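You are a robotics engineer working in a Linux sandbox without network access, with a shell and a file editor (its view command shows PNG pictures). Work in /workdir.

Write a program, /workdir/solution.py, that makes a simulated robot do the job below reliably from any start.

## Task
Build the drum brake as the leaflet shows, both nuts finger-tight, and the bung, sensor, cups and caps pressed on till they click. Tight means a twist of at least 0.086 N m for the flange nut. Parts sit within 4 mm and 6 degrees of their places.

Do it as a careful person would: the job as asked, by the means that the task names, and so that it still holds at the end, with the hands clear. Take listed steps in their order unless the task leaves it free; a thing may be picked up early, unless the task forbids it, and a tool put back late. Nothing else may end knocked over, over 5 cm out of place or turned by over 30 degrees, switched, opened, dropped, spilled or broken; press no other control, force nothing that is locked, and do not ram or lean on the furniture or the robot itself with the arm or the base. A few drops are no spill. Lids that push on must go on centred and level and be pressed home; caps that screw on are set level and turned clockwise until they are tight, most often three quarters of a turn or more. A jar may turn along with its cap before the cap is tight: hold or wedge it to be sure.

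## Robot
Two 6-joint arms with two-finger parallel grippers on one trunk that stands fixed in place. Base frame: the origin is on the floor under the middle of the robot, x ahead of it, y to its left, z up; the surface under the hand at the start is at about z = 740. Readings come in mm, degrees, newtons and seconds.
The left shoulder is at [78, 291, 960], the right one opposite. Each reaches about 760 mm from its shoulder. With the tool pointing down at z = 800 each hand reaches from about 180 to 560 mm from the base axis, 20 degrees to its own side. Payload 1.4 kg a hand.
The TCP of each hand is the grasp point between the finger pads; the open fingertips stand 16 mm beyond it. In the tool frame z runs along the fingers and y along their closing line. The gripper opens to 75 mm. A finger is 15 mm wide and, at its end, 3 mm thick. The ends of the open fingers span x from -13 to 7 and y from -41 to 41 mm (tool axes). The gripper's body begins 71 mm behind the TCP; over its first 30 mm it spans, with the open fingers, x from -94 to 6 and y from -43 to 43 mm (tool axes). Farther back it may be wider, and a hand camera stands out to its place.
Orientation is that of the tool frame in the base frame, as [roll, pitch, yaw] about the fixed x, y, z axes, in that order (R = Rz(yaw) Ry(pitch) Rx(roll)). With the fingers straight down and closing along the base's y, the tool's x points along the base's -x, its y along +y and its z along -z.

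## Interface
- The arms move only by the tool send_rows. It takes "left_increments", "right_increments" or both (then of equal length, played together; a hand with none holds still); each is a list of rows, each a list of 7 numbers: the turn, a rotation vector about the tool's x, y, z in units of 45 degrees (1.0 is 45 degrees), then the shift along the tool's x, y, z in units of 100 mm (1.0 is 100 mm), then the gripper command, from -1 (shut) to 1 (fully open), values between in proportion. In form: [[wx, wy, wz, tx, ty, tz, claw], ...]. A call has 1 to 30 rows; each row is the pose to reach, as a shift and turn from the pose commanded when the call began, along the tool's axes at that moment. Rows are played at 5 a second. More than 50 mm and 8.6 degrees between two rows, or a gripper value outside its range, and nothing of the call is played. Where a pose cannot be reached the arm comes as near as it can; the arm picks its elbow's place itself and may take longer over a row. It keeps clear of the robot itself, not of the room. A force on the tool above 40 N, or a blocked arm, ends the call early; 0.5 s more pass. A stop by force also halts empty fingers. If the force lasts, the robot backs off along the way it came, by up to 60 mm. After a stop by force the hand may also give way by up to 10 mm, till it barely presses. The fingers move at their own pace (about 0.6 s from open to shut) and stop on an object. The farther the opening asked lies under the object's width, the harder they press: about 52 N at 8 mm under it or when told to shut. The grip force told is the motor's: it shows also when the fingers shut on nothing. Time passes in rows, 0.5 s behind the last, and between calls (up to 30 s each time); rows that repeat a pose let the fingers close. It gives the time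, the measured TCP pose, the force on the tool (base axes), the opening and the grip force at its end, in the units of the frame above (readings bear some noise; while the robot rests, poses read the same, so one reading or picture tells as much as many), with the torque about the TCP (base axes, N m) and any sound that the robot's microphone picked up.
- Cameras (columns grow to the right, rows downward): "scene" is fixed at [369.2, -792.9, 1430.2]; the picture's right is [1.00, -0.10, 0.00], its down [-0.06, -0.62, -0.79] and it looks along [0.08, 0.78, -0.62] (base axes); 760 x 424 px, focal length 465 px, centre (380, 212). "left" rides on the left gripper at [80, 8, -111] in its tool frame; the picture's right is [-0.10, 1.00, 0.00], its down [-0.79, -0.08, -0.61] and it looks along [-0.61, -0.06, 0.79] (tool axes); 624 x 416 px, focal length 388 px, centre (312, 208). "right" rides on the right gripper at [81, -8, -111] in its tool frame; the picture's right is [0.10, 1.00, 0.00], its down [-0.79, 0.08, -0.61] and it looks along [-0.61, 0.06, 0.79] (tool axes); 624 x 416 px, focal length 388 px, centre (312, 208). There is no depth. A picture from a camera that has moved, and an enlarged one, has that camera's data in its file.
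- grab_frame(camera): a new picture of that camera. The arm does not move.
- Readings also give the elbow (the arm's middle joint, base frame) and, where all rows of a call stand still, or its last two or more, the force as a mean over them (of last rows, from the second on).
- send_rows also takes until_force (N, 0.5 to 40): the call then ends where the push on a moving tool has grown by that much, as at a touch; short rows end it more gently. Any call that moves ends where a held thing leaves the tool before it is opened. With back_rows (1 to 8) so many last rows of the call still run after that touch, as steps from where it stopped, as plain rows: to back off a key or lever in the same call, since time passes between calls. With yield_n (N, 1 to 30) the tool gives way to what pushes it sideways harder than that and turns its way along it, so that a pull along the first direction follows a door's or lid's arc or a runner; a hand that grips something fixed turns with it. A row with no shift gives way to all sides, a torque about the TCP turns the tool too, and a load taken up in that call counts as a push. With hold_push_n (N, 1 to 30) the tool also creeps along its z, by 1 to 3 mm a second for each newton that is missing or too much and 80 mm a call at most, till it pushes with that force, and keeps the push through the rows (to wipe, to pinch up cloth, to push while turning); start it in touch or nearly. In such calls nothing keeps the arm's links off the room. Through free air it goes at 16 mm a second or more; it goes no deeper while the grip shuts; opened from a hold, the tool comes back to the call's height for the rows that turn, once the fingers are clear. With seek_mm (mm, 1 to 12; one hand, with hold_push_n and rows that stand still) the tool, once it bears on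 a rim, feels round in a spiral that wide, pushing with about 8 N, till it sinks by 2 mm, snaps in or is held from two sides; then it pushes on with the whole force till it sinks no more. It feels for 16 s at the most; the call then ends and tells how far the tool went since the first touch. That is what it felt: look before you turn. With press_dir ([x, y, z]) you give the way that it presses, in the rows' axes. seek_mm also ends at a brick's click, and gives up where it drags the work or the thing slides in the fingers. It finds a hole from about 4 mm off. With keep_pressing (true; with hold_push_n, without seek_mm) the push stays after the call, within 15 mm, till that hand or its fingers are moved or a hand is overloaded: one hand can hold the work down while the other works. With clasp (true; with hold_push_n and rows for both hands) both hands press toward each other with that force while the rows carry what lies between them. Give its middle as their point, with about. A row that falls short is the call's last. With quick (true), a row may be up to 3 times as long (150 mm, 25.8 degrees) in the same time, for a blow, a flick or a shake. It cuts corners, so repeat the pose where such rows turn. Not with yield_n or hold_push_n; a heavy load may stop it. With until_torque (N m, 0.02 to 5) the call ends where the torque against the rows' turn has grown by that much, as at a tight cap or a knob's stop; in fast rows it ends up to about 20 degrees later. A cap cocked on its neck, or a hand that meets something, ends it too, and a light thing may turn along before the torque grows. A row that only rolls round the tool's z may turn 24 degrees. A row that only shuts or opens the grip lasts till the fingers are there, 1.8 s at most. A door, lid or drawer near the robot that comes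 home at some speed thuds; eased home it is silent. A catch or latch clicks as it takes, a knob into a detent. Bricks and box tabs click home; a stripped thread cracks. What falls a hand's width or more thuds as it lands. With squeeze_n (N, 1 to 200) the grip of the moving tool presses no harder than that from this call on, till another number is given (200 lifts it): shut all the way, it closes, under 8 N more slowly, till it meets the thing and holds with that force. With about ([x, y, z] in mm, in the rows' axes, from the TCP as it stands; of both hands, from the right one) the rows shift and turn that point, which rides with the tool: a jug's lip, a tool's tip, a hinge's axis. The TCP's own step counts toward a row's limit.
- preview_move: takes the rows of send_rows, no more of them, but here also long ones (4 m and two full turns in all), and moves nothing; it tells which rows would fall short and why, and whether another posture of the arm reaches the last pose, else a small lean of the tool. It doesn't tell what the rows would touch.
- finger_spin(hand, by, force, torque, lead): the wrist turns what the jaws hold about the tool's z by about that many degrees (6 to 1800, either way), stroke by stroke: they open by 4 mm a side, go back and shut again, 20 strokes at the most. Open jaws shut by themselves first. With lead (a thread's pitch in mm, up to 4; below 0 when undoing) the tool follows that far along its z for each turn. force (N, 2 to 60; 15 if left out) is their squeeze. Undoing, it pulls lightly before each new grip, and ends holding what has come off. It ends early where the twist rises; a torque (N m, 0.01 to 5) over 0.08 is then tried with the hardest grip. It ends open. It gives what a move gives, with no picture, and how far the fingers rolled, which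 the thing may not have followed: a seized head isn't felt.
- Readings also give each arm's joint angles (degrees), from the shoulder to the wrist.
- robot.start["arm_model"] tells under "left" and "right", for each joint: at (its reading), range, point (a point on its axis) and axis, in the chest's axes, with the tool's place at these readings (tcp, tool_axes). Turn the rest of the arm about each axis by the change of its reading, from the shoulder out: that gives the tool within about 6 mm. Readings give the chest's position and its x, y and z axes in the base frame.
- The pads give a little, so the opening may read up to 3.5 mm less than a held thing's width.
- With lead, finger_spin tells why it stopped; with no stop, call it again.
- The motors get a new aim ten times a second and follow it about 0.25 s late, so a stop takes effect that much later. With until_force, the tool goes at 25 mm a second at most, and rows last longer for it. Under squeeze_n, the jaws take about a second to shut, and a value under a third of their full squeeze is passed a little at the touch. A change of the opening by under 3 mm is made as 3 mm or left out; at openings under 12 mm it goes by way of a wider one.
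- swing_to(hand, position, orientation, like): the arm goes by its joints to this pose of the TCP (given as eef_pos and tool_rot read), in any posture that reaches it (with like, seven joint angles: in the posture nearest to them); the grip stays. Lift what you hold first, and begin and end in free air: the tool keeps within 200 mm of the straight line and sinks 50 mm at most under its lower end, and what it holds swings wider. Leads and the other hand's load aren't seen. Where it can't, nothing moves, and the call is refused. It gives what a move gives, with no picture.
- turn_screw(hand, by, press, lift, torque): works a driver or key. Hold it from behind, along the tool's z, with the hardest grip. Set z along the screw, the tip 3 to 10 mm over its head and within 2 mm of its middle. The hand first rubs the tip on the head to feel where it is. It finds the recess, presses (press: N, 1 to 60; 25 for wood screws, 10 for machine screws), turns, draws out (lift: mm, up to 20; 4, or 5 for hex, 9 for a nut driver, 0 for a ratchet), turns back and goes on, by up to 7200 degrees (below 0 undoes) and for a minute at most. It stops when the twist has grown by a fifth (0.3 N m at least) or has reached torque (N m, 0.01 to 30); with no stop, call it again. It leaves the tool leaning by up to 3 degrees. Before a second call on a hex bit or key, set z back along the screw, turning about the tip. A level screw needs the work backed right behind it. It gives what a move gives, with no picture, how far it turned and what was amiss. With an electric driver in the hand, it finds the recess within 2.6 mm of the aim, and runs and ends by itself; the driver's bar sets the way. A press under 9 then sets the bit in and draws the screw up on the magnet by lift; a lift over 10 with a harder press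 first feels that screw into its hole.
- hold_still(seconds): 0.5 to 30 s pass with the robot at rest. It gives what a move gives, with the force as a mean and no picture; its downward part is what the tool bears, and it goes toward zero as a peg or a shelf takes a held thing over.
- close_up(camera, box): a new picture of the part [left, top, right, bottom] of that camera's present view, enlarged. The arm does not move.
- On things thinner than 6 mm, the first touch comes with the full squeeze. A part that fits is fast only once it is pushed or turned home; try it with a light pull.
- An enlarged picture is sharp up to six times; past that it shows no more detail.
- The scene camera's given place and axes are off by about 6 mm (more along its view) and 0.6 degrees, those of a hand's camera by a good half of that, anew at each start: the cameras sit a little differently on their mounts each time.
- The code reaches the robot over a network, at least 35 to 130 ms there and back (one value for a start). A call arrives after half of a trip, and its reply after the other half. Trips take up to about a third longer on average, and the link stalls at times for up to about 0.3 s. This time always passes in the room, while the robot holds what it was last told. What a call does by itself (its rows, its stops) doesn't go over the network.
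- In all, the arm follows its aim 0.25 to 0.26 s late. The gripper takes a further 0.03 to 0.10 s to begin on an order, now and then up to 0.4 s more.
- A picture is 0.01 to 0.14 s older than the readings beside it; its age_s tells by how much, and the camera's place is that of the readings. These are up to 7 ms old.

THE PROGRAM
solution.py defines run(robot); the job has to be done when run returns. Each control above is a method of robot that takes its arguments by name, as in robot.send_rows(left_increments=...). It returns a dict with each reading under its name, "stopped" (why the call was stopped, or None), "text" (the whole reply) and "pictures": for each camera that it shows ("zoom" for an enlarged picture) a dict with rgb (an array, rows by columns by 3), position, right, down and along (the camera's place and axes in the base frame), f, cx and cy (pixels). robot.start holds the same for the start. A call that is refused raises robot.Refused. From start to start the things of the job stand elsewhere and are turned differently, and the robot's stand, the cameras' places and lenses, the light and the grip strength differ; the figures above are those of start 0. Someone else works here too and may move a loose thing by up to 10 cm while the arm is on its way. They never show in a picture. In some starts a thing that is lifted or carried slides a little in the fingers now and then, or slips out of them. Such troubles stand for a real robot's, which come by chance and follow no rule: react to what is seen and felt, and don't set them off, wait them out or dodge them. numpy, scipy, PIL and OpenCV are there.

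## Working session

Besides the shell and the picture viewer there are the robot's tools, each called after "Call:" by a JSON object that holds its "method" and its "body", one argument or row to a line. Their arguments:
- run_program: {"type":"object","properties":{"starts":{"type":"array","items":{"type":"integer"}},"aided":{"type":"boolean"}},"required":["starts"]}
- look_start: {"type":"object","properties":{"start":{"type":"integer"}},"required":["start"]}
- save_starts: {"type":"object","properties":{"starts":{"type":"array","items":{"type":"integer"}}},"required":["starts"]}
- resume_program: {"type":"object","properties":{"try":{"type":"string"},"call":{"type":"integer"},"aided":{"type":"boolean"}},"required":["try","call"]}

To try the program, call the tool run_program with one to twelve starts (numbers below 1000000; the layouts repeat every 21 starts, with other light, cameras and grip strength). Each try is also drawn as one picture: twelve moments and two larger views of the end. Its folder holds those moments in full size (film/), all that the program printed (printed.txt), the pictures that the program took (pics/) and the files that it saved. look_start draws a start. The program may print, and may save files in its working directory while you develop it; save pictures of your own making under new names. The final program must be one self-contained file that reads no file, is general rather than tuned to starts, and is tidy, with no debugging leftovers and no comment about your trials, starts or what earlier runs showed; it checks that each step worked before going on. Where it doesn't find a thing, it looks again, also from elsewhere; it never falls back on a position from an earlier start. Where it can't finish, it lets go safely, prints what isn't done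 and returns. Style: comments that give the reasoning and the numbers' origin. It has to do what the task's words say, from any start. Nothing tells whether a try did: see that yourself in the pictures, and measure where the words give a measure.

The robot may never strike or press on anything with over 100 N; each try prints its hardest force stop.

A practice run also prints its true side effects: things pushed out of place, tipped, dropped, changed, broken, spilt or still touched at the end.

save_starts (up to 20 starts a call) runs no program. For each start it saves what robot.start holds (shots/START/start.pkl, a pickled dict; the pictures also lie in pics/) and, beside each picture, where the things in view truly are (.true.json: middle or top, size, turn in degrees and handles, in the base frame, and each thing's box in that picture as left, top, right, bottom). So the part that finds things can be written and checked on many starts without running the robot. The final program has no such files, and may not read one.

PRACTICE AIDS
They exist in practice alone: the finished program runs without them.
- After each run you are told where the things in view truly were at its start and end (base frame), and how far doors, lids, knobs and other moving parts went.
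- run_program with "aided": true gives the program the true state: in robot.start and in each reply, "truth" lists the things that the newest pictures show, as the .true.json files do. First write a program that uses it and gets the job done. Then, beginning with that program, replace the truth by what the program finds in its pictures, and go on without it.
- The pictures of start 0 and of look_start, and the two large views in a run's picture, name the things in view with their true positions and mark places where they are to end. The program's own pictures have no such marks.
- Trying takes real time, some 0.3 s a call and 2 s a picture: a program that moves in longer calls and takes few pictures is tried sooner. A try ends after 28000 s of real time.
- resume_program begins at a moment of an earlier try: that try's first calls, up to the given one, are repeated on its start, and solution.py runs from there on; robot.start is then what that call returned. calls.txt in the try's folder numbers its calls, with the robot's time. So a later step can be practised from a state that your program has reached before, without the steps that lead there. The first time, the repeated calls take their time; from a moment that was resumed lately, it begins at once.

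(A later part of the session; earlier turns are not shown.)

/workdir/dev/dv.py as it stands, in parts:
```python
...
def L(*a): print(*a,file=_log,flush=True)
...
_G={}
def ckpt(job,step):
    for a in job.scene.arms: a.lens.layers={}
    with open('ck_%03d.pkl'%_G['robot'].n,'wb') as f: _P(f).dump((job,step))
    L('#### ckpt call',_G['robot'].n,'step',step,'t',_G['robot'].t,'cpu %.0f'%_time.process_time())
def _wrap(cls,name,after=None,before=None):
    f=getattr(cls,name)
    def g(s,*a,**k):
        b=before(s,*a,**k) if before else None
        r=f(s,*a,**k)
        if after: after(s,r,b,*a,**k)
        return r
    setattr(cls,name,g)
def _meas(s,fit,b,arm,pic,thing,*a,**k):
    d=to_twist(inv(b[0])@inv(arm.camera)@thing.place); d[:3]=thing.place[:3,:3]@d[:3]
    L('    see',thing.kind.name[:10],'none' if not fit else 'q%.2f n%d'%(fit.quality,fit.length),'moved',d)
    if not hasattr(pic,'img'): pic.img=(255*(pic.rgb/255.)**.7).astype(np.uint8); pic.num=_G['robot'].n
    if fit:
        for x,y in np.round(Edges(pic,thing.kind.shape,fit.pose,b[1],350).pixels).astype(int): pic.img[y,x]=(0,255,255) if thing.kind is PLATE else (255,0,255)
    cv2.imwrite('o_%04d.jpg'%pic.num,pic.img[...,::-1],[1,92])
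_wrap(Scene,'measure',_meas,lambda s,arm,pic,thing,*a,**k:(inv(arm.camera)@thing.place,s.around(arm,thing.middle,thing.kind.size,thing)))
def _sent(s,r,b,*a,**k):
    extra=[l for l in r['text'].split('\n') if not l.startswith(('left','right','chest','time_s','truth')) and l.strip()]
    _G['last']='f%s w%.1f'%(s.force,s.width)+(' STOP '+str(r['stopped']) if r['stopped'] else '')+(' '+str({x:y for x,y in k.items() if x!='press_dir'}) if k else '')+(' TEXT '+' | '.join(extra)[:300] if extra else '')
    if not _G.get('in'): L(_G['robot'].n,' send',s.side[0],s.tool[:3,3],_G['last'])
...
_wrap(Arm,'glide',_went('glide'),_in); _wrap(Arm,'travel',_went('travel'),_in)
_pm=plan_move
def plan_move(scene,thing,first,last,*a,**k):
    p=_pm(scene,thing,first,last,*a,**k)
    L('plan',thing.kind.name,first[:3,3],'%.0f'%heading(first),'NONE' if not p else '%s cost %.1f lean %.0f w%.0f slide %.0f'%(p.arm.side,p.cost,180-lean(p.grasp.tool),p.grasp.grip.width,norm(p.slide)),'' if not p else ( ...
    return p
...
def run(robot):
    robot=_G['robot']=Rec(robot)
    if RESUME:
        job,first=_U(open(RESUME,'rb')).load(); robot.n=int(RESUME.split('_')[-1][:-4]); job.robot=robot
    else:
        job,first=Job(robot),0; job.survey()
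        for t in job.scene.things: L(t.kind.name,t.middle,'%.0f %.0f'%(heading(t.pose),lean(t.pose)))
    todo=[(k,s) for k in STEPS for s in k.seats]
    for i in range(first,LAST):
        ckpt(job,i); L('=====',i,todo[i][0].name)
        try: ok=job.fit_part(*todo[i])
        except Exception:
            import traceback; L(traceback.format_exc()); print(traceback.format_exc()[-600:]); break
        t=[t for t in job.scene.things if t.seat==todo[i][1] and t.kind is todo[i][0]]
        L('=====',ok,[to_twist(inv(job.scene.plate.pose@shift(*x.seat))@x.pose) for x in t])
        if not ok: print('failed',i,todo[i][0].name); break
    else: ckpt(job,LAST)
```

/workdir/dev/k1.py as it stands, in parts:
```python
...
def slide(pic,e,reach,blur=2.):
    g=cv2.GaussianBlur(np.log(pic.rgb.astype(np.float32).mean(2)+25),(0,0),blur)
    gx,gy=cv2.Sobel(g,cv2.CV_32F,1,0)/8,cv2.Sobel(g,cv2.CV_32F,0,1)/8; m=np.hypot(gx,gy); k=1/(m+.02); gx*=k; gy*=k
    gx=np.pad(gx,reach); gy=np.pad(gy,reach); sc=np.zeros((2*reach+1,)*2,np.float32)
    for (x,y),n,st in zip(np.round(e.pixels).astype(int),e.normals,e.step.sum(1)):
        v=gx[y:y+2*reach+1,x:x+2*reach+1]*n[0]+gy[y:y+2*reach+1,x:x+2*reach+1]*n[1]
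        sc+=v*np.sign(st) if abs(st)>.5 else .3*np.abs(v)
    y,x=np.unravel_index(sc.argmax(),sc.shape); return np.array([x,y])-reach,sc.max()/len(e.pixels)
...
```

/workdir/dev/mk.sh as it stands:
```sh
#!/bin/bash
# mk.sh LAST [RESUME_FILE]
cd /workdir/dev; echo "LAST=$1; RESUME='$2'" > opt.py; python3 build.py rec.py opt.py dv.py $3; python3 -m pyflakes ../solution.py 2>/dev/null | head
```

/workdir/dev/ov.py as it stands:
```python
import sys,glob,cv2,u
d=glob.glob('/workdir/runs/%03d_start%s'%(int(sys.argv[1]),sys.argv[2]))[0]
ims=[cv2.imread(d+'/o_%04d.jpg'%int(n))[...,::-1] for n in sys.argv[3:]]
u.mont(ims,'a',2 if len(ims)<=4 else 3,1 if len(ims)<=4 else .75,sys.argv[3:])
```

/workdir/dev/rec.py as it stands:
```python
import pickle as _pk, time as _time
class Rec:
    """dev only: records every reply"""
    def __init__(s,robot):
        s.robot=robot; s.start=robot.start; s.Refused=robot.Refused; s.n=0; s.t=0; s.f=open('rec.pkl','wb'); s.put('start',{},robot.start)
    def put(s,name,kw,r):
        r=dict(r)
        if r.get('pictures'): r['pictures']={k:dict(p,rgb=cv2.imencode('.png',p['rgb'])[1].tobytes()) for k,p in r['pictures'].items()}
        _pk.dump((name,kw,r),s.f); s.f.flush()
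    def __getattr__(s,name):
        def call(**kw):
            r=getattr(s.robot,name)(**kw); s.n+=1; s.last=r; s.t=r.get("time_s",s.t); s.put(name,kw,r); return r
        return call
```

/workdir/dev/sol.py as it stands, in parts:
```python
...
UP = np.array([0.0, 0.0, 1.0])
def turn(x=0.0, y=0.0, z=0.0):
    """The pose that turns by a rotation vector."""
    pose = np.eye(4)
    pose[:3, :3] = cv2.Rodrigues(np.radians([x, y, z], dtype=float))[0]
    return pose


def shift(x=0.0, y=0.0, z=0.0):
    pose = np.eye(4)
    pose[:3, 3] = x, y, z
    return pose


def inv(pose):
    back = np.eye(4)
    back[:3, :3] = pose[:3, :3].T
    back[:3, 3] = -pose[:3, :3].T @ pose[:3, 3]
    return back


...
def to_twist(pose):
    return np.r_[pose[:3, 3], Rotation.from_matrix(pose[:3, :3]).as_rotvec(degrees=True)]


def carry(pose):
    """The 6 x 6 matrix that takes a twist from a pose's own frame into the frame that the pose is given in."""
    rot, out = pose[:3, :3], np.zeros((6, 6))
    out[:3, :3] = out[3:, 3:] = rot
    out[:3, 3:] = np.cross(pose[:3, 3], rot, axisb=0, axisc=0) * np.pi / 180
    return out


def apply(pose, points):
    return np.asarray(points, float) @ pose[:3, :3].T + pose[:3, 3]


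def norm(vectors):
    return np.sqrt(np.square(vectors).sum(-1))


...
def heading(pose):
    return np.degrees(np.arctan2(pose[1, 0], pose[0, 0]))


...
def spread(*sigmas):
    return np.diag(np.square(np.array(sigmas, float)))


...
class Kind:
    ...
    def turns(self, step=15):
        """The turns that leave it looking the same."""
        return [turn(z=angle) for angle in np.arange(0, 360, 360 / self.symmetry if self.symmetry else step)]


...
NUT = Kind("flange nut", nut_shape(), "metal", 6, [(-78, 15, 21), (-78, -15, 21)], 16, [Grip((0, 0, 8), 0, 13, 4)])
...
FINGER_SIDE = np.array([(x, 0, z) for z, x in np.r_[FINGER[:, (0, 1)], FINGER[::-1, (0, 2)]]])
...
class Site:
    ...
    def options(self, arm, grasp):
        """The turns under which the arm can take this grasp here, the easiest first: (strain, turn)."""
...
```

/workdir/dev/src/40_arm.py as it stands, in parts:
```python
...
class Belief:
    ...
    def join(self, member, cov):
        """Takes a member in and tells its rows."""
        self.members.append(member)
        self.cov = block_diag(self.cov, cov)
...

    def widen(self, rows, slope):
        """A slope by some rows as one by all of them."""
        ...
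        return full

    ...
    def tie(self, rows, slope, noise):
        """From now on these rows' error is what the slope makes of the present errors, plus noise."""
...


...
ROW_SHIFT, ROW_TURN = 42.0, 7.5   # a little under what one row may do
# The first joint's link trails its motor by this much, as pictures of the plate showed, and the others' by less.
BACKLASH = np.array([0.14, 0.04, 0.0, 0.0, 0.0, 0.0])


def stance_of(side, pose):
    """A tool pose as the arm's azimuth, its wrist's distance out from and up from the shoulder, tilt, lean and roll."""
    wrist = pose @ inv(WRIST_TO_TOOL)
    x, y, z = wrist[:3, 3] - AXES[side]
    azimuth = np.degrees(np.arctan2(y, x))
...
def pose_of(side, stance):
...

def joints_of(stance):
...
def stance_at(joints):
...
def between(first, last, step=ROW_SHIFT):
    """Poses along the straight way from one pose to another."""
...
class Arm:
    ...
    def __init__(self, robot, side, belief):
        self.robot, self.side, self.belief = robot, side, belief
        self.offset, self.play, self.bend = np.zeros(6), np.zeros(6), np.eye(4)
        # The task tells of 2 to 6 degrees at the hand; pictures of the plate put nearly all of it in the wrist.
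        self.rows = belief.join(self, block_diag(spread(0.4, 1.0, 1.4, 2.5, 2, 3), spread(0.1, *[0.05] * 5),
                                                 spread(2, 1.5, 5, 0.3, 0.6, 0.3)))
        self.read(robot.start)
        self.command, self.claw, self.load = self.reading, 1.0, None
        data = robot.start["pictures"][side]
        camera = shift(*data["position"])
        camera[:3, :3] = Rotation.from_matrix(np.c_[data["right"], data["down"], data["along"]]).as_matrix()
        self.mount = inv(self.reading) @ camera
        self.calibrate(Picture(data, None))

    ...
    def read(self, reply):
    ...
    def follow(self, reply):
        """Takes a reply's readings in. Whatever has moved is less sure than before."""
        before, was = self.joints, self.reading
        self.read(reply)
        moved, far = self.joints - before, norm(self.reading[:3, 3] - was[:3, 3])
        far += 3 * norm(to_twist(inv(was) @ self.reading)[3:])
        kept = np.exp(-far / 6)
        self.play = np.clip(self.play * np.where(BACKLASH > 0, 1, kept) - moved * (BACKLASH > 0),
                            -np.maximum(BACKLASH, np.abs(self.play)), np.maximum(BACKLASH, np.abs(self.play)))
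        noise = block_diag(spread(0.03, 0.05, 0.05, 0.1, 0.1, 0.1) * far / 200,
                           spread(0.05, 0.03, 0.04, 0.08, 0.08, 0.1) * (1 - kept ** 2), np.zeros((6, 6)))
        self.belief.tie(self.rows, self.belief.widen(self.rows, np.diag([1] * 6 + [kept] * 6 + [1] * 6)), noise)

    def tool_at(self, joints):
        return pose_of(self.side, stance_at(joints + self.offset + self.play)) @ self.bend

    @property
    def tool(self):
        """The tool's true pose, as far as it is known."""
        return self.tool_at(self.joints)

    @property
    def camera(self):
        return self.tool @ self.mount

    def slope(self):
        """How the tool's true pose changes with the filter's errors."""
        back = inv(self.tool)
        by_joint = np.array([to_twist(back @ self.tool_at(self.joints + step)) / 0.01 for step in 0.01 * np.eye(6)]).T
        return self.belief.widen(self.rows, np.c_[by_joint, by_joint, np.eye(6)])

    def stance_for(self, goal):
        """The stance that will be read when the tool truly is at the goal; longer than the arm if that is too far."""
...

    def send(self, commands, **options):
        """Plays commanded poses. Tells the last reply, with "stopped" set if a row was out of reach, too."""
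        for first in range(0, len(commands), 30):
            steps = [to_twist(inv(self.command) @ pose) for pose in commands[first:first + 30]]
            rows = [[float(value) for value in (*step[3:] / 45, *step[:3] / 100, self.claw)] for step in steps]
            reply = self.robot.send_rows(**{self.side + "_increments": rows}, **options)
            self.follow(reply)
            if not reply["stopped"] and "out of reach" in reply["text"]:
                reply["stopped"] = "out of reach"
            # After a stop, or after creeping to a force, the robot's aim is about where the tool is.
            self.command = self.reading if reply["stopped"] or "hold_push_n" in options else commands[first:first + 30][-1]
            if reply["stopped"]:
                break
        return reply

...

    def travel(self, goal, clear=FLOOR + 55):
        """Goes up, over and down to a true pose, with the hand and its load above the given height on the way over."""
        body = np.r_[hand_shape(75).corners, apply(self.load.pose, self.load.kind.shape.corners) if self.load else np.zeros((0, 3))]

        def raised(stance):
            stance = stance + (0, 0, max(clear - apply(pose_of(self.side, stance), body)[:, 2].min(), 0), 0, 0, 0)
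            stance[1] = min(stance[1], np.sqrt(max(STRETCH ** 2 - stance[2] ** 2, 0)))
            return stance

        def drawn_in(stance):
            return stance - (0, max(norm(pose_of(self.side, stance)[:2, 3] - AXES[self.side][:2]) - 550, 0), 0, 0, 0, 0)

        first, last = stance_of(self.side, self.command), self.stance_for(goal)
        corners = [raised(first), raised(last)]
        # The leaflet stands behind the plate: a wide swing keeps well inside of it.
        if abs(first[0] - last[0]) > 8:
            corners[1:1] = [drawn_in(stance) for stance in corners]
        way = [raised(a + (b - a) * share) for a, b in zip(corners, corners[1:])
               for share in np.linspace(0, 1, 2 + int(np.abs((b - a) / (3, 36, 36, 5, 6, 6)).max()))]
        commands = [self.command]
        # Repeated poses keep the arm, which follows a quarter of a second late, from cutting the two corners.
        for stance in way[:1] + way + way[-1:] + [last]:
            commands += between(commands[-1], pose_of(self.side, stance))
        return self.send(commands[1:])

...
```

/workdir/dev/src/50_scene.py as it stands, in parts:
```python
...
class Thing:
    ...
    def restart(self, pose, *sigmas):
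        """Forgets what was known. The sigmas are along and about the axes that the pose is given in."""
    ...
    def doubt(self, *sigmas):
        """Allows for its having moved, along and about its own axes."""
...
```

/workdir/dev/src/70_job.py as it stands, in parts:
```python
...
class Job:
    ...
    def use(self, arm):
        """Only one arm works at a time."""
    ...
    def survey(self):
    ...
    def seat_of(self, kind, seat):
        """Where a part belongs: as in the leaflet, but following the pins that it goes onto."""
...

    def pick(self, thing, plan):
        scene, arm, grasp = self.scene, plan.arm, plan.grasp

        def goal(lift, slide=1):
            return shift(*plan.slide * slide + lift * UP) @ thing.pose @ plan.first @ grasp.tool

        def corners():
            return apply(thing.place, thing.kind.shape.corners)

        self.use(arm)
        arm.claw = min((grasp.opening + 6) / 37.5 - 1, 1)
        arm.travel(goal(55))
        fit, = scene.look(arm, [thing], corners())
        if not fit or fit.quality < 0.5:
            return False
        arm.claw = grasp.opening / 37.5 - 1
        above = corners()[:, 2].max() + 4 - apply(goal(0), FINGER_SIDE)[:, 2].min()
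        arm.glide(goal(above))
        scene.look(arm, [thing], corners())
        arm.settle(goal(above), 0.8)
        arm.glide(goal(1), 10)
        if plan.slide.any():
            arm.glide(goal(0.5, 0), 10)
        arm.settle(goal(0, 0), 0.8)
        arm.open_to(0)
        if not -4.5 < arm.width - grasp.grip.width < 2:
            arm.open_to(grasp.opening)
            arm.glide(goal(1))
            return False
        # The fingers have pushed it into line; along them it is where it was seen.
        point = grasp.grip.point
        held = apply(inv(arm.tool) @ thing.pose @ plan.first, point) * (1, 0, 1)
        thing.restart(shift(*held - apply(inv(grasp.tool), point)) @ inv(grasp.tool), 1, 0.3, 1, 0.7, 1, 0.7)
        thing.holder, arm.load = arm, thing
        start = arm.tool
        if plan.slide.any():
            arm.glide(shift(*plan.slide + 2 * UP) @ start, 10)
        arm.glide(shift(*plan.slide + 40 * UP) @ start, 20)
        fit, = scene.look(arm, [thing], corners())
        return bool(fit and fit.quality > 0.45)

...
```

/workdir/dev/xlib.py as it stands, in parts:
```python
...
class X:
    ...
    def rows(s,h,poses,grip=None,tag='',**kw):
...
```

```bash
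cd /workdir/dev; python3 - <<'E'
import re
p='src/40_arm.py'; s=open(p).read()
s=s.replace('''BACKLASH = np.array([0.14, 0.04, 0.0, 0.0, 0.0, 0.0])
''','''BACKLASH = np.array([0.14, 0.04, 0.0, 0.0, 0.0, 0.0])
GIVE = 0.7               # mm that the aim lies beyond the reading for each newton that the tool presses with


class Lost(Exception):
    """The held thing has left the fingers."""
''')
s=s.replace('''        self.command, self.claw, self.load = self.reading, 1.0, None
''','''        self.command, self.claw, self.load, self.sounds = self.reading, 1.0, None, ""
''')
s=s.replace('''        before, was = self.joints, self.reading
        self.read(reply)
''','''        before, was, force = self.joints, self.reading, self.force
        self.read(reply)
        self.sounds += str(reply.get("heard") or "")
''')
s=s.replace('''        noise = block_diag(spread(0.03, 0.05, 0.05, 0.1, 0.1, 0.1) * far / 200,
                           spread(0.05, 0.03, 0.04, 0.08, 0.08, 0.1) * (1 - kept ** 2), np.zeros((6, 6)))
''','''        # A push bends the joints, by about 0.2 mm at the tool for each newton.
        bent = spread(0.01, 0.02, 0.03, 0.04, 0.02, 0) * max(norm(self.force - force) - 2, 0) ** 2
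        noise = block_diag(spread(0.03, 0.05, 0.05, 0.1, 0.1, 0.1) * far / 200,
                           spread(0.05, 0.03, 0.04, 0.08, 0.08, 0.1) * (1 - kept ** 2) + bent, np.zeros((6, 6)))
''')
a=s.index('    def send(self'); b=s.index('    def travel(self')
s=s[:a]+'''    def act(self, control, aim=None, **arguments):
        """Calls one of the robot's moves. Tells why it stopped, if it didn't get to its aim."""
        width, reply = self.width, control(**arguments)
        self.follow(reply)
        stopped = reply["stopped"] or ("out of reach" if "out of reach" in reply["text"] else None)
        self.command = shift(*-GIVE * self.force) @ self.reading if stopped or aim is None else aim
        if self.load and self.width < 0.4 * width:
            raise Lost
        return stopped

    def send(self, commands, **options):
        """Plays commanded poses."""
        for first in range(0, len(commands), 30):
            some = commands[first:first + 30]
            steps = [to_twist(inv(self.command) @ pose) for pose in some]
            options[self.side + "_increments"] = [[*map(float, np.r_[step[3:] / 45, step[:3] / 100, self.claw])] for step in steps]
            stopped = self.act(self.robot.send_rows, None if "hold_push_n" in options else some[-1], **options)
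            if stopped:
                return stopped
        return None

    def set_width(self, width):
        """Sets the opening that goes with the next rows."""
        self.claw = float(np.clip(width / 37.5 - 1, -1, 1))

    def open_to(self, width):
        self.set_width(width)
        self.send([self.command])

    def aim_for(self, goal):
        """The command for a true pose, as a step from the present one, so that the present sag is made up for."""
        way = joints_of(self.stance_for(goal)) - self.joints - self.play
        slack = (BACKLASH * np.sign(way) + self.play) * np.minimum(np.abs(way) / 0.05, 1) * (BACKLASH > 0)
        wanted = pose_of(self.side, stance_at(self.joints + way + slack))
        aim = shift(*(wanted[:3, 3] - self.reading[:3, 3])) @ self.command
        aim[:3, :3] = wanted[:3, :3] @ self.reading[:3, :3].T @ self.command[:3, :3]
        return aim

    def glide(self, goal, step=ROW_SHIFT, **options):
        """Goes straight to a true pose."""
        return self.send(between(self.command, self.aim_for(goal), step), **options)

    def settle(self, goal, across=1.0, up=1.0):
        """Nudges the tool to a true pose. The joints stick and slip, so that full steps would only swing round it."""
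        for share in (0.8, 0.6, 0.6, 0.5, 0.5):
            miss, spin = (goal - self.tool)[:3, 3], to_twist(inv(self.tool) @ goal)[3:]
            if norm(miss[:2]) < across and abs(miss[2]) < up and norm(spin) < 0.8:
                break
            self.glide(shift(*share * miss) @ self.tool @ turn(*share * spin))

    def wriggle(self, goal, radius, rows, twist=0.0, about=None):
        """Goes to a true pose in dying circles, which free the joints of their friction and let a bevel find its way."""
        first, last = self.command, self.aim_for(goal)
        pivot = last[:3, 3] if about is None else last[:3, 3] + about - goal[:3, 3]
        commands = []
        for row in range(1, rows + 1):
            size, angle = min(2 * (1 - row / rows), 1), 2.2 * row
            drop = (first[2, 3] - last[2, 3]) * max(1 - 1.5 * row / rows, 0)
            commands.append(shift(*pivot + (size * radius * np.cos(angle), size * radius * np.sin(angle), drop))
                            @ turn(z=size * twist * np.sin(1.5 * row)) @ shift(*-pivot) @ last)
        return self.send(commands)

    def press(self, most=37.0):
        """Presses down till a click is heard, then eases off. The robot stops at 40 N; push fits take up to 30."""
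        start, self.sounds = self.command, ""
        while "snap" not in self.sounds and self.force[2] < most and start[2, 3] - self.command[2, 3] < 50:
            # The soft arm also pushes sideways, which would jam the part: give way to that.
            step = np.r_[0.2 * self.force[:2], -np.clip(0.5 * (most - self.force[2]), 2, 7)]
            if self.send(between(self.command, shift(*step) @ self.command, 2.5)):
                break
        clicked = "snap" in self.sounds
        self.ease(start)
        return clicked

    def ease(self, above=None):
        """Takes the push off the tool, on the way back to a command from before the push."""
        above = self.command if above is None else above
        for _ in range(5):
            if abs(self.force[2]) < 3.5:
                break
            aim = above.copy()
            aim[2, 3] = self.command[2, 3] + 0.75 * self.force[2]
            self.send(between(self.command, aim, 6))

'''+s[b:]
s=s.replace('''        first, last = stance_of(self.side, self.command), self.stance_for(goal)
''','''        if norm((self.command - self.reading)[:3, 3]) > 5:   # in free air, so the robot's aim is where the tool is
            self.command = self.reading
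        first, last = stance_of(self.side, self.command), self.stance_for(goal)
''')
open(p,'w').write(s)

p='src/70_job.py'; s=open(p).read()
a=s.index('    def pick(self')
s=s[:a]+'''    def pick(self, thing, plan):
        scene, arm, grasp = self.scene, plan.arm, plan.grasp

        def goal(lift, slide=1):
            return shift(*plan.slide * slide + lift * UP) @ thing.pose @ plan.first @ grasp.tool

        self.use(arm)
        arm.set_width(grasp.opening)
        arm.travel(goal(55))
        fit, = scene.look(arm, [thing], thing.corners)
        if not fit or fit.quality < 0.5:
            return False
        above = thing.corners[:, 2].max() + 5 - apply(goal(0), FINGER_SIDE)[:, 2].min()
        arm.glide(goal(above))
        scene.look(arm, [thing], thing.corners)
        arm.settle(goal(above), 2, 3)
        arm.glide(goal(1), 10)
        if plan.slide.any():
            arm.glide(goal(0.5, 0), 10)
        arm.settle(goal(0, 0), 1.5, 0.8)
        arm.open_to(0)
        if not -4.5 < arm.width - grasp.grip.width < 2:
            arm.open_to(grasp.opening)
            arm.glide(goal(1))
            return False
        # The fingers have pushed it into line; along them it is where it was seen.
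        point = grasp.grip.point
        held = apply(inv(arm.tool) @ thing.pose @ plan.first, point) * (1, 0, 1)
        thing.restart(shift(*held - apply(inv(grasp.tool), point)) @ inv(grasp.tool), 1, 0.3, 1, 0.7, 1.5, 0.7)
        thing.holder, arm.load = arm, thing
        start = arm.tool
        if plan.slide.any():
            arm.glide(shift(*plan.slide + 2 * UP) @ start, 10)
        arm.glide(shift(*plan.slide + 40 * UP) @ start, 20)
        fit, = scene.look(arm, [thing], thing.corners)
        return bool(fit and fit.quality > 0.45)

    def release(self, thing, plan, fall):
        arm, place = plan.arm, thing.place
        self.scene.belief.tie(thing.rows, thing.slope() @ np.eye(len(thing.belief.cov)), spread(0.7, 0.7, 1.5, 1.5, 1.5, 1))
        thing.pose, thing.holder, arm.load = shift(z=-fall) @ place, None, None
        arm.open_to(plan.grasp.opening)
        arm.glide(shift(z=45) @ arm.tool, 15)

    def put(self, thing, plan, seat):
        scene, arm, kind = self.scene, plan.arm, thing.kind
        carriers = list(dict.fromkeys(thing for thing, _ in self.carriers(kind, seat)))

        def goal(lift):
            return shift(z=lift) @ self.seat_of(kind, seat) @ plan.last @ inv(thing.pose)

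        def look():
            """Measures where the part is from its seat: its height, and how far its worst point is off sideways."""
            place = self.seat_of(kind, seat) @ plan.last
            scene.look(arm, [scene.plate, *carriers, thing], np.r_[thing.corners, apply(place, kind.shape.corners)])
            off = thing.corners - apply(self.seat_of(kind, seat) @ plan.last, kind.shape.corners)
            return off[:, 2].mean(), norm(off[:, :2].mean(0))

        arm.travel(goal(kind.travel + 14))
        thing.doubt(*[1] * 3, *[2] * 3)
        scene.look(arm, [scene.plate, *carriers, thing])
        for attempt in range(6):
            arm.glide(goal(kind.travel + 3))
            height, off = look()
            if off > 2:
                arm.settle(goal(kind.travel + 3), 1, 2)
                look()
            arm.wriggle(goal(kind.travel - 5), 1 + 0.3 * attempt, 9)
            height, off = look()
            if height < kind.travel - 2 or kind.clicks and off < 0.9:
                break
            arm.ease()
            thing.doubt(*[0.3] * 3, *[1] * 3)
        if not kind.clicks or height > 6:
            arm.glide(goal(kind.drop + 2), 6, until_force=12)
            arm.wriggle(goal(kind.drop - 2), 0.8, 6, 0.5, thing.middle)
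            height, off = look()
        if kind.clicks:
            arm.press()
        arm.ease()
        height, off = look()
        self.release(thing, plan, height)
        scene.look(arm, [scene.plate, thing], thing.corners)
        thing.pose = thing.pose @ inv(plan.last)
        thing.belief.tie(thing.rows, thing.belief.widen(thing.rows, carry(plan.last)), np.zeros((6, 6)))
        thing.seat = seat
        return True

    def fit_part(self, kind, seat):
        for thing in [thing for thing in self.scene.things if thing.kind is kind and not thing.seat]:
            plan = plan_move(self.scene, thing, thing.pose, shift(z=kind.drop) @ self.seat_of(kind, seat), kind is NUT)
            if plan and self.pick(thing, plan):
                return self.put(thing, plan, seat)
        return False
'''
open(p,'w').write(s)
p='src/50_scene.py'; s=open(p).read()
s=s.replace('''    def slope(self):
        """How its place changes''','''    @property
    def corners(self):
        return apply(self.place, self.kind.shape.corners)

    def slope(self):
        """How its place changes''')
open(p,'w').write(s)

s=open('dv.py').read()
a=s.index('def _sent'); b=s.index('_pm=plan_move')
s=s[:a]+'''def _sent(s,r,b,control,aim=None,**k):
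    t=_G['robot'].last['text']
    extra=[l for l in t.split('\\n') if not l.startswith(('left','right','chest','time_s','truth')) and l.strip()]
    k={x:y for x,y in k.items() if x!='press_dir' and 'incre' not in x}
    _G['last']='f%s w%.1f'%(s.force,s.width)+(' STOP '+str(r) if r else '')+(' '+str(k) if k else '')+(' TEXT '+' | '.join(extra)[:400] if extra else '')
    if not _G.get('in'): L(_G['robot'].n,' send',s.side[0],s.tool[:3,3],_G['last'])
_wrap(Arm,'act',_sent)
def _in(s,*a,**k): _G['in']=1; return s.tool
def _went(name):
    def after(s,r,b,goal,*a,**k):
        _G['in']=0; L(_G['robot'].n,'',name,s.side[0],'by',goal[:3,3]-b[:3,3],'miss',s.tool[:3,3]-goal[:3,3],'%.1f'%norm(to_twist(inv(goal)@s.tool)[3:]),_G['last'])
    return after
for _n in ('glide','travel','wriggle'): _wrap(Arm,_n,_went(_n),_in)
def _looked(s,r,b,arm,things,*a,**k):
    j=_G.get('job'); t=things[-1]
    if j and _G.get('seat') and t.kind is _G['seat'][0] and s.plate in things:
        p=inv(j.seat_of(*_G['seat']))@t.place
        p=min((p@x for x in t.kind.turns(1)),key=lambda p:abs(heading(p))); L('      OFF',to_twist(p))
_wrap(Scene,'look',_looked)
'''+s[b:]
s=s.replace("        job,first=Job(robot),0; job.survey()","        job,first=Job(robot),0; job.survey()")
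s=s.replace("    todo=[(k,s) for k","    _G['job']=job\n    for a in job.scene.arms: a.sounds=''\n    todo=[(k,s) for k")
s=s.replace("ckpt(job,i); L('=====',i,todo[i][0].name)","ckpt(job,i); L('=====',i,todo[i][0].name); _G['seat']=todo[i]")
s=s.replace("    L('    see',thing.kind.name[:10],'none' if not fit else 'q%.2f n%d'%(fit.quality,fit.length),'moved',d)","    L('    see',thing.kind.name[:10],'none' if not fit else 'q%.2f n%d'%(fit.quality,fit.length),*(('moved',d) if np.abs(d).max()>.7 else ()))")
open('dv.py','w').write(s)
E
./mk.sh 7 /workdir/runs/013_start1/ck_054.pkl
```

```text
1581 lines
```

Call:
{"method": "resume_program", "body": {
  "try": "013_start1",
  "call": 54
}}

```text
start 1: the program ran to its end; ended at 254 s after 133 calls; force stops 2, the hardest at 41 N; side effects: db shoe l is still touched; picture: runs/015_start1/film.png
truly, at the start (base frame, mm): wheel cylinder middle [398.0, 240.0, 757.0], turned -89.0 degrees; anchor block middle [471.0, 382.0, 749.0], turned -110.0 degrees; anchor cover plate middle [540.0, 403.0, 754.0], turned -92.0 degrees; leading brake shoe middle [524.0, 176.0, 756.0], turned -84.0 degrees; green hold-down spring middle [559.0, -255.0, 747.0], turned -66.0 degrees; trailing brake shoe middle [510.0, -89.0, 756.0], turned -107.0 degrees; green hold-down spring middle [615.0, -249.0, 747.0], turned -63.0 degrees; handbrake lever middle [689.0, 399.0, 760.0], turned -2.0 degrees; adjuster pawl middle [655.0, 402.0, 760.0], turned -2.0 degrees; adjuster strut middle [592.0, 401.0, 757.0], turned -92.0 degrees; red return spring middle [757.0, -275.0, 746.0], turned -87.0 degrees; blue return spring middle [689.0, -283.0, 746.0], turned -99.0 degrees; spring cup middle [443.0, -276.0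, 744.0], turned -62.0 degrees; teal pivot cap middle [465.0, -218.0, 745.0], turned -80.0 degrees; flange nut middle [344.0, 105.0, 746.0], turned -68.0 degrees; spring cup middle [545.0, -330.0, 744.0], turned -73.0 degrees
truly, at the end (base frame, mm): wheel cylinder middle [608.0, 40.0, 785.0], turned 90.0 degrees; anchor block middle [457.0, 40.0, 777.0], turned 90.0 degrees; anchor cover plate middle [540.0, 403.0, 754.0], turned -92.0 degrees; leading brake shoe middle [524.0, 177.0, 757.0], turned -84.0 degrees; green hold-down spring middle [559.0, -255.0, 747.0], turned -66.0 degrees; trailing brake shoe middle [510.0, -89.0, 756.0], turned -107.0 degrees; green hold-down spring middle [615.0, -249.0, 747.0], turned -63.0 degrees; handbrake lever middle [689.0, 399.0, 760.0], turned -2.0 degrees; adjuster pawl middle [655.0, 402.0, 760.0], turned -2.0 degrees; adjuster strut middle [592.0, 401.0, 757.0], turned -92.0 degrees; red return spring middle [757.0, -275.0, 746.0], turned -87.0 degrees; blue return spring middle [689.0, -283.0, 746.0], turned -99.0 degrees; spring cup middle [443.0, -276.0, 744.0], turned -62.0 degrees; teal pivot cap middle [465.0, -218.0, 745.0], turned -80.0 degrees; flange nut middle [344.0, 105.0, 746.0], turned -68.0 degrees; spring cup middle [545.0, -330.0, 744.0], turned -73.0 degrees
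failed 4 leading shoe
```

```bash
cd /workdir/runs/015_start1; grep -v "see " log.txt | cut -c1-190
```

```text
#### ckpt call 54 step 0 t 0 cpu 0
===== 0 sensor
plan sensor [324.7   6.7 740.0] -0 left cost 0.2 lean 16 w19 slide 0 (array([16.0,  0.8,  2.8]), array([15.9, -0.7, -2.4]))
55  travel r by [-256.0 -135.1   26.5] miss [-0.6  1.7 -1.8] 0.3 f[ 0.8 -0.6 -0.2] w74.9
57  travel l by [  33.1 -369.3 -102.0] miss [ 1.4 -0.1  2.9] 0.4 f[ 0.1 -0.1  0.6] w27.0
59  glide l by [  4.9   1.8 -32.7] miss [-1.5  0.5 -0.9] 0.2 f[-1.9  0.6  0.8] w27.0
61  glide l by [-0.0 -1.6  1.0] miss [ 2.0 -0.2 -0.3] 0.4 f[-0.9  1.9  1.2] w27.0
62  glide l by [-1.2 -0.1  0.3] miss [-1.0  0.3 -0.8] 0.4 f[ 2.0 -1.1 -1.0] w27.0
63  glide l by [  0.2  -0.4 -22.1] miss [-0.8 -0.4  0.2] 0.3 f[ 0.0 -0.2  0.6] w27.0
64  glide l by [ 0.6  0.3 -0.9] miss [-0.3 -0.2 -1.1] 0.2 f[-2.8  3.1  0.7] w27.0
65  glide l by [0.3 0.2 0.5] miss [ 0.8 -0.3  0.2] 0.2 f[ 1.1 -1.3 -0.1] w27.0
66  send l [327.2   9.6 772.1] f[-0.4 -0.6  0.8] w17.6
67  glide l by [ 0.0  0.0 40.0] miss [ 0.1  1.9 -1.2] 0.2 f[ 0.6 -1.0 -1.9] w17.6
69  travel l by [176.3  63.5  14.8] miss [-0.7 -0.3  1.5] 0.1 f[ 2.1 -0.7 -0.1] w17.6
      OFF [ 1.4  1.9 26.3 -0.3 -1.1  0.1]
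71  glide l by [ -0.8  -2.1 -13.3] miss [-0.5 -0.3  0.5] 0.2 f[-2.0  1.2  0.6] w17.6
      OFF [-0.8 -0.9 14.9 -0.3 -0.4 -0.3]
73  wriggle l by [ 1.0  0.7 -9.9] miss [ 0.1  0.0 -0.6] 0.1 f[-2.4  0.6 -0.6] w17.6
      OFF [ 0.2 -0.1  4.6 -0.1 -0.1 -0.1]
75  send l [504.6  74.6 801.4] f[ 1.9 -1.0  6.9] w17.3
76  send l [504.4  74.7 799.4] f[-2.5  1.6 14.3] w17.3
77  send l [503.8  75.0 797.2] f[-3.4  1.7 20.1] w17.3 TEXT heard: snap
78  send l [504.7  75.0 800.3] f[-5.4  2.4  0.8] w17.6
      OFF [ 0.3 -0.1  0.3 -0.2 -0.1 -0.2]
80  send l [504.3  74.9 800.3] f[ 0.4  0.4 -0.8] w27.4
81  glide l by [ 0.0  0.0 45.0] miss [ 0.4 -0.2 -4.8] 0.1 f[ 0.1  0.3 -1.8] w27.4
      OFF [ 0.4 -0.2  0.4 -0.6 -1.2 -0.3]
===== True [array([ 0.4, -0.2,  0.4, -0.6, -1.2, -0.3])]
#### ckpt call 82 step 1 t 131.7 cpu 3
===== 1 bung
plan bung [379.6 342.3 740.0] 0 left cost 1.1 lean 20 w18 slide 0 (array([19.8,  2.7,  7.5]), array([19.9,  0.8,  2.3]))
83  travel l by [-128.5  267.0  -21.3] miss [-0.4 -0.6  1.7] 0.2 f[0.1 0.2 1.9] w27.4
85  glide l by [ -0.1   7.6 -42.6] miss [ 0.2  0.8 -1.0] 0.5 f[-1.3  0.3  1.0] w27.4
87  glide l by [ 0.1 -0.7  0.8] miss [-0.4  0.2 -1.3] 0.2 f[ 0.9 -0.3  0.3] w27.4
88  glide l by [  0.4  -0.4 -11.7] miss [-0.1 -0.8  1.6] 0.5 f[ 0.1 -0.7  1.1] w27.4
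89  glide l by [ 0.1  0.7 -2.1] miss [ 0.9 -0.1  0.3] 0.3 f[-0.1 -0.4  0.2] w27.4
90  send l [377.6 347.8 764.1] f[-1.3 -0.5  0.5] w15.8
91  glide l by [ 0.0  0.0 40.0] miss [ 0.1  0.1 -1.4] 0.3 f[ 0.9  0.1 -1.5] w15.8
93  travel l by [ 127.6 -323.6    9.4] miss [0.6 0.8 2.6] 0.2 f[0.7 0.2 1.3] w15.8
      OFF [-0.6 -0.5 21.1  0.0  2.0 -0.0]
95  glide l by [ -0.3   0.5 -13.0] miss [-2.4  0.5 -4.3] 0.7 f[ 1.7 -0.9  1.8] w16.6
      OFF [-2.7  1.6  4.5 -1.1 -0.7 -0.4]
97  glide l by [ 2.5 -1.6  3.0] miss [ 2.2 -1.3  3.3] 1.2 f[-2.2  2.2  0.2] w16.6
98  glide l by [-1.0  0.5 -1.6] miss [ 0.7 -0.2 -0.8] 0.3 f[-3.4  2.2  0.1] w16.6
99  glide l by [-0.8  0.3 -0.1] miss [ 0.7 -0.3  0.3] 0.2 f[ 1.1 -0.8 -0.7] w16.6
100  glide l by [-0.6  0.2 -0.2] miss [-1.9  1.6 -2.7] 0.4 f[ 3.2 -1.0 -0.9] w16.6
101  glide l by [ 0.6 -0.7  1.2] miss [-0.5 -0.7  0.0] 0.2 f[-0.6  1.2 -1.0] w16.6
      OFF [-0.9  0.4  7.1 -0.0  0.0  0.4]
103  wriggle l by [ 0.9 -0.5 -6.9] miss [0.5 0.2 3.9] 0.2 f[ 1.7 -1.7  3.3] w16.6
      OFF [ 0.4 -0.2  4.6  0.1 -0.2  0.1]
105  send l [505.7  23.3 795.1] f[-1.6  0.9  9.0] w16.6
106  send l [505.4  23.5 792.0] f[-2.6  1.3 13.9] w16.6
107  send l [504.8  23.9 789.1] f[-5.9  3.7 22.0] w16.6
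108  send l [503.9  24.5 786.3] f[-4.9  4.4 29.4] w16.6
109  send l [502.5  25.1 782.9] f[-5.3  3.5 30.0] w16.6
110  send l [501.6  25.9 781.0] f[-6.7  3.2 31.5] w16.6
111  send l [500.8  26.1 779.7] f[-5.6  3.9 36.0] w16.6
112  send l [500.6  26.3 779.1] f[-6.4  4.9 37.7] w16.6
113  send l [505.1  23.3 791.5] f[-5.2  4.2  9.4] w16.6
114  send l [505.5  23.1 793.2] f[-3.4  2.2  2.0] w16.6
      OFF [ 0.3 -0.1  1.4  0.3 -0.2 -0.2]
116  send l [506.7  23.2 793.3] f[-2.9  2.0  0.8] w26.3
117  glide l by [ 0.0  0.0 45.0] miss [-1.0  0.4 -4.5] 0.2 f[ 2.1 -2.2  0.3] w26.3
      OFF [ 0.3 -0.1  1.9 -0.0 -1.4 -0.4]
===== True [array([ 0.3, -0.1,  1.9, -0.0, -1.4, -0.4])]
#### ckpt call 118 step 2 t 171.1 cpu 6
===== 2 anchor block
plan anchor block [468.0 382.6 740.0] 160 left cost 0.7 lean 4 w20 slide 0 (array([ 2.3,  3.3, 55.0]), array([  2.4,  -3.2, -53.1]))
119  travel l by [-37.4 359.4 -17.7] miss [ 0.0 -0.1  2.5] 0.3 f[-1.1 -1.4  0.9] w26.3
121  glide l by [ -3.6   4.3 -40.0] miss [-0.3 -1.5  1.3] 0.4 f[ 0.5 -0.5  0.7] w26.3
123  glide l by [-0.1  3.0 -0.7] miss [ 0.3 -0.5 -2.4] 0.2 f[-2.6 -1.2  0.7] w26.3
124  glide l by [ -0.4   1.2 -14.8] miss [ 0.1 -0.7  0.8] 0.3 f[-0.3 -1.1  1.6] w26.3
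125  glide l by [-0.1  0.6 -1.5] miss [-0.5 -0.4 -0.3] 0.4 f[-1.1 -1.1  0.4] w26.3
126  send l [465.0 388.4 761.3] f[-2.5 -1.0  0.2] w19.1
127  glide l by [ 0.0  0.0 40.0] miss [-0.3 -0.1 -4.7] 0.1 f[ 0.1  0.3 -2.3] w19.1
130  travel l by [ -10.7 -344.5   43.9] miss [0.1 1.3 1.0] 0.3 f[-0.4  0.1  0.0] w19.1
      OFF [ 1.1  1.3 52.4  0.5  0.0  0.2]
132  glide l by [ -1.2  -1.2 -12.4] miss [-0.0 -0.0 -0.2] 0.2 f[ 3.5 -1.1 -1.0] w19.1
      OFF [ 0.1  0.7 39.0 -0.0 -0.2  0.1]
134  wriggle l by [-0.1 -0.7 -7.0] miss [0.3 0.3 0.7] 0.2 f[-0.9 -0.2 -0.5] w19.1
      OFF [ 0.1 -0.3 32.5 -0.2 -0.2  0.0]
136  glide l by [ -0.1   0.3 -30.5] miss [-0.1  0.1  0.7] 0.3 f[-2.0  1.7  0.1] w19.1 {'until_force': 12}
137  wriggle l by [ 0.1 -0.1 -4.7] miss [0.2 0.3 1.9] 0.2 f[-0.9 -0.2  4.1] w19.1
      OFF [ 0.2 -0.2  0.7  0.1 -0.2  0.0]
139  send l [454.4  42.7 790.1] f[-2.7  1.6 -0.8] w19.1
      OFF [ 0.3 -0.2  1.1  0.2 -0.2  0.0]
141  send l [454.5  42.7 790.2] f[-0.7 -0.5  1.3] w28.1
142  glide l by [ 0.0  0.0 45.0] miss [ 0.2 -0.4 -3.1] 0.5 f[ 3.7 -1.8 -0.5] w28.1
      OFF [ 0.3 -0.3  0.8  0.1 -0.4  0.0]
===== True [array([ 0.3, -0.3,  0.8,  0.1, -0.4,  0.0])]
#### ckpt call 143 step 3 t 205.2 cpu 8
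===== 3 wheel cylinder
plan wheel cylinder [395.4 235.6 740.0] 0 left cost 3.9 lean 20 w26 slide 0 (array([-17.2,  10.2, -67.3]), array([ 16.4, -11.4, 108.7]))
144  travel l by [-57.3 193.2  -5.8] miss [-0.4 -1.3  3.4] 0.2 f[ 1.6  0.2 -0.1] w34.2
146  glide l by [ -3.1   9.3 -34.5] miss [ 1.6 -0.4 -0.0] 0.2 f[-0.1  0.3  1.6] w34.2
148  glide l by [ -1.4   0.8 -23.8] miss [-0.7  0.0 -2.1] 0.2 f[ 0.2 -1.2  1.0] w34.2
149  glide l by [ 0.6 -0.0  0.9] miss [-2.1  0.8 -2.9] 0.2 f[ 1.9 -0.9 -0.6] w34.2
150  glide l by [ 1.3 -0.5  1.9] miss [ 0.5 -0.1 -0.4] 0.2 f[ 0.4 -0.4 -0.8] w34.2
151  glide l by [ 0.2 -0.2  1.0] miss [1.3 0.1 0.0] 0.3 f[-1.6  0.6  0.5] w34.2
152  send l [396.5 243.8 771.3] f[ 0.7 -0.1  1.3] w26.3
153  glide l by [ 0.0  0.0 40.0] miss [ 0.7 -0.9 -4.9] 0.6 f[ 0.0  0.5 -3.8] w25.9
156  travel l by [ 204.2 -199.4   13.9] miss [-4.7  4.1 -3.5] 2.5 f[-3.1 -0.6 -2.0] w25.9
      OFF [-8.5  4.8 14.5  2.6  2.2 -0.2]
158  glide l by [ 7.3 -3.3 -5.5] miss [-0.8 -0.3 -4.3] 0.5 f[ 5.5 -1.1 -4.3] w25.9
      OFF [-1.5 -0.0  4.0  0.1  0.5 -0.3]
160  wriggle l by [ 1.2  0.0 -3.0] miss [ 0.4 -0.7  3.0] 0.6 f[-1.8  0.5 -2.4] w25.9
      OFF [ 1.1 -0.4  4.9 -0.3 -0.8 -0.1]
162  glide l by [-0.6  0.2  4.2] miss [ 1.2 -0.2  0.6] 0.7 f[-6.4  2.8 -0.6] w25.9
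      OFF [ 1.6 -0.7 10.9 -0.4 -0.5  0.4]
164  wriggle l by [-1.3  0.5 -9.9] miss [-0.9  0.2 -0.2] 0.5 f[ 0.9 -0.7 -2.8] w25.9
      OFF [-1.8  0.1  0.3  0.2  0.6  0.2]
166  glide l by [1.4 0.0 1.7] miss [-0.8 -0.3 -1.5] 0.3 f[ 5.0 -1.5 -3.6] w25.9 {'until_force': 12}
167  wriggle l by [ 0.8  0.3 -2.5] miss [-0.9  0.1  2.0] 0.5 f[ 0.7 -0.6 -1.7] w25.9
      OFF [-1.2  0.1  0.7  0.0  0.2 -0.5]
      OFF [-1.2  0.1  0.8  0.1  0.3 -0.4]
170  send l [603.0  42.7 801.9] f[ 3.3 -0.7  0.8] w33.8
171  glide l by [ 0.0  0.0 45.0] miss [ 5.4 -1.9  3.1] 1.1 f[-4.5  1.0 -1.3] w33.8
      OFF [ 0.7  0.1 -0.8  0.9 -0.2 -0.1]
===== True [array([ 0.7,  0.1, -0.8,  0.9, -0.2, -0.1])]
#### ckpt call 172 step 4 t 236.9 cpu 11
===== 4 leading shoe
plan leading shoe [523.3 182.0 740.0] 5 left cost 1.5 lean 12 w6 slide 8 (array([10.7,  5.4, 26.4]), array([10.4,  5.9, 29.2]))
173  travel l by [-106.6  172.3  -18.8] miss [-3.2 -0.6  3.8] 1.1 f[-3.2  0.9 -0.8] w14.8
175  glide l by [  1.5   7.8 -41.3] miss [1.9 1.4 3.2] 0.3 f[-1.0 -0.8  1.7] w14.8
177  glide l by [-1.2 -1.5 -2.5] miss [-0.4  0.6 -1.2] 0.2 f[1.2 0.2 0.1] w14.8
178  glide l by [  0.1  -0.9 -16.5] miss [-1.6  0.6 10.4] 0.2 f[-3.4  2.8 20.8] w14.8
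179  glide l by [  2.3  -8.6 -10.9] miss [-4.6  7.0  4.9] 2.3 f[-4.3  4.3 31.3] w14.4
180  glide l by [ 3.7 -5.6 -4.3] miss [-5.5  4.9  1.8] 1.9 f[-6.8  6.8 37.1] w14.0
181  glide l by [ 3.8 -3.8 -1.7] miss [-0.2  4.4 10.9] 1.4 f[-0.9  1.7 16.0] w14.8 STOP stopped in row 1 (left hand): the force on the tool passed its limit at 41 N (the readings are from af
182  glide l by [ 1.6 -4.2 -7.2] miss [-2.1  3.7  5.6] 1.1 f[-2.4  3.0 26.2] w14.8 TEXT stops so far: 1, the hardest at 41 N
183  glide l by [ 1.6 -3.2 -5.2] miss [-2.8  3.1  1.1] 1.3 f[-3.4  4.6 29.3] w14.4 TEXT stops so far: 1, the hardest at 41 N
184  glide l by [ 2.2 -3.2 -3.2] miss [-4.0  3.4  1.3] 1.3 f[-3.1  6.0 32.4] w14.4 TEXT stops so far: 1, the hardest at 41 N
185  send l [501.8 211.6 789.2] f[ 1.6 -0.4 15.1] w0.0 STOP stopped in row 1 (left hand): the force on the tool passed its limit at 40 N (the readings are from after the stop); the commanded
186  send l [503.1 211.5 792.0] f[0.0 1.0 0.0] w14.0 TEXT stops so far: 2, the hardest at 41 N
187  glide l by [ -2.0   7.0 -13.8] miss [-2.6 -3.6 -3.3] 1.0 f[ 2.1 -0.8 15.2] w14.0 TEXT stops so far: 2, the hardest at 41 N
===== False []
```

```bash
cd /workdir/dev; python3 ov.py 15 1 104 115 118 174 176 171 2>&1 | tail -1; ls /workdir/runs/015_start1/o_* | tail -8; python3 ov.py 15 1 104 115 118 172 174 176; grep "^18[15]" /workdir/runs/015_start1/log.txt
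```

```text
TypeError: 'NoneType' object is not subscriptable
/workdir/runs/015_start1/o_0161.jpg
/workdir/runs/015_start1/o_0163.jpg
/workdir/runs/015_start1/o_0165.jpg
/workdir/runs/015_start1/o_0168.jpg
/workdir/runs/015_start1/o_0169.jpg
/workdir/runs/015_start1/o_0172.jpg
/workdir/runs/015_start1/o_0174.jpg
/workdir/runs/015_start1/o_0176.jpg
181  glide l by [ 3.8 -3.8 -1.7] miss [-0.2  4.4 10.9] 1.4 f[-0.9  1.7 16.0] w14.8 STOP stopped in row 1 (left hand): the force on the tool passed its limit at 41 N (the readings are from after the stop); the commanded pose is now the measured one TEXT stops so far: 1, the hardest at 41 N | stopped in row 1 (left hand): the force on the tool passed its limit at 41 N (the readings are from after the stop); the commanded pose is now the measured one
185  send l [501.8 211.6 789.2] f[ 1.6 -0.4 15.1] w0.0 STOP stopped in row 1 (left hand): the force on the tool passed its limit at 40 N (the readings are from after the stop); the commanded pose is now the measured one TEXT stops so far: 2, the hardest at 41 N | stopped in row 1 (left hand): the force on the tool passed its limit at 40 N (the readings are from after the stop); the commanded pose is now the measured one
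```

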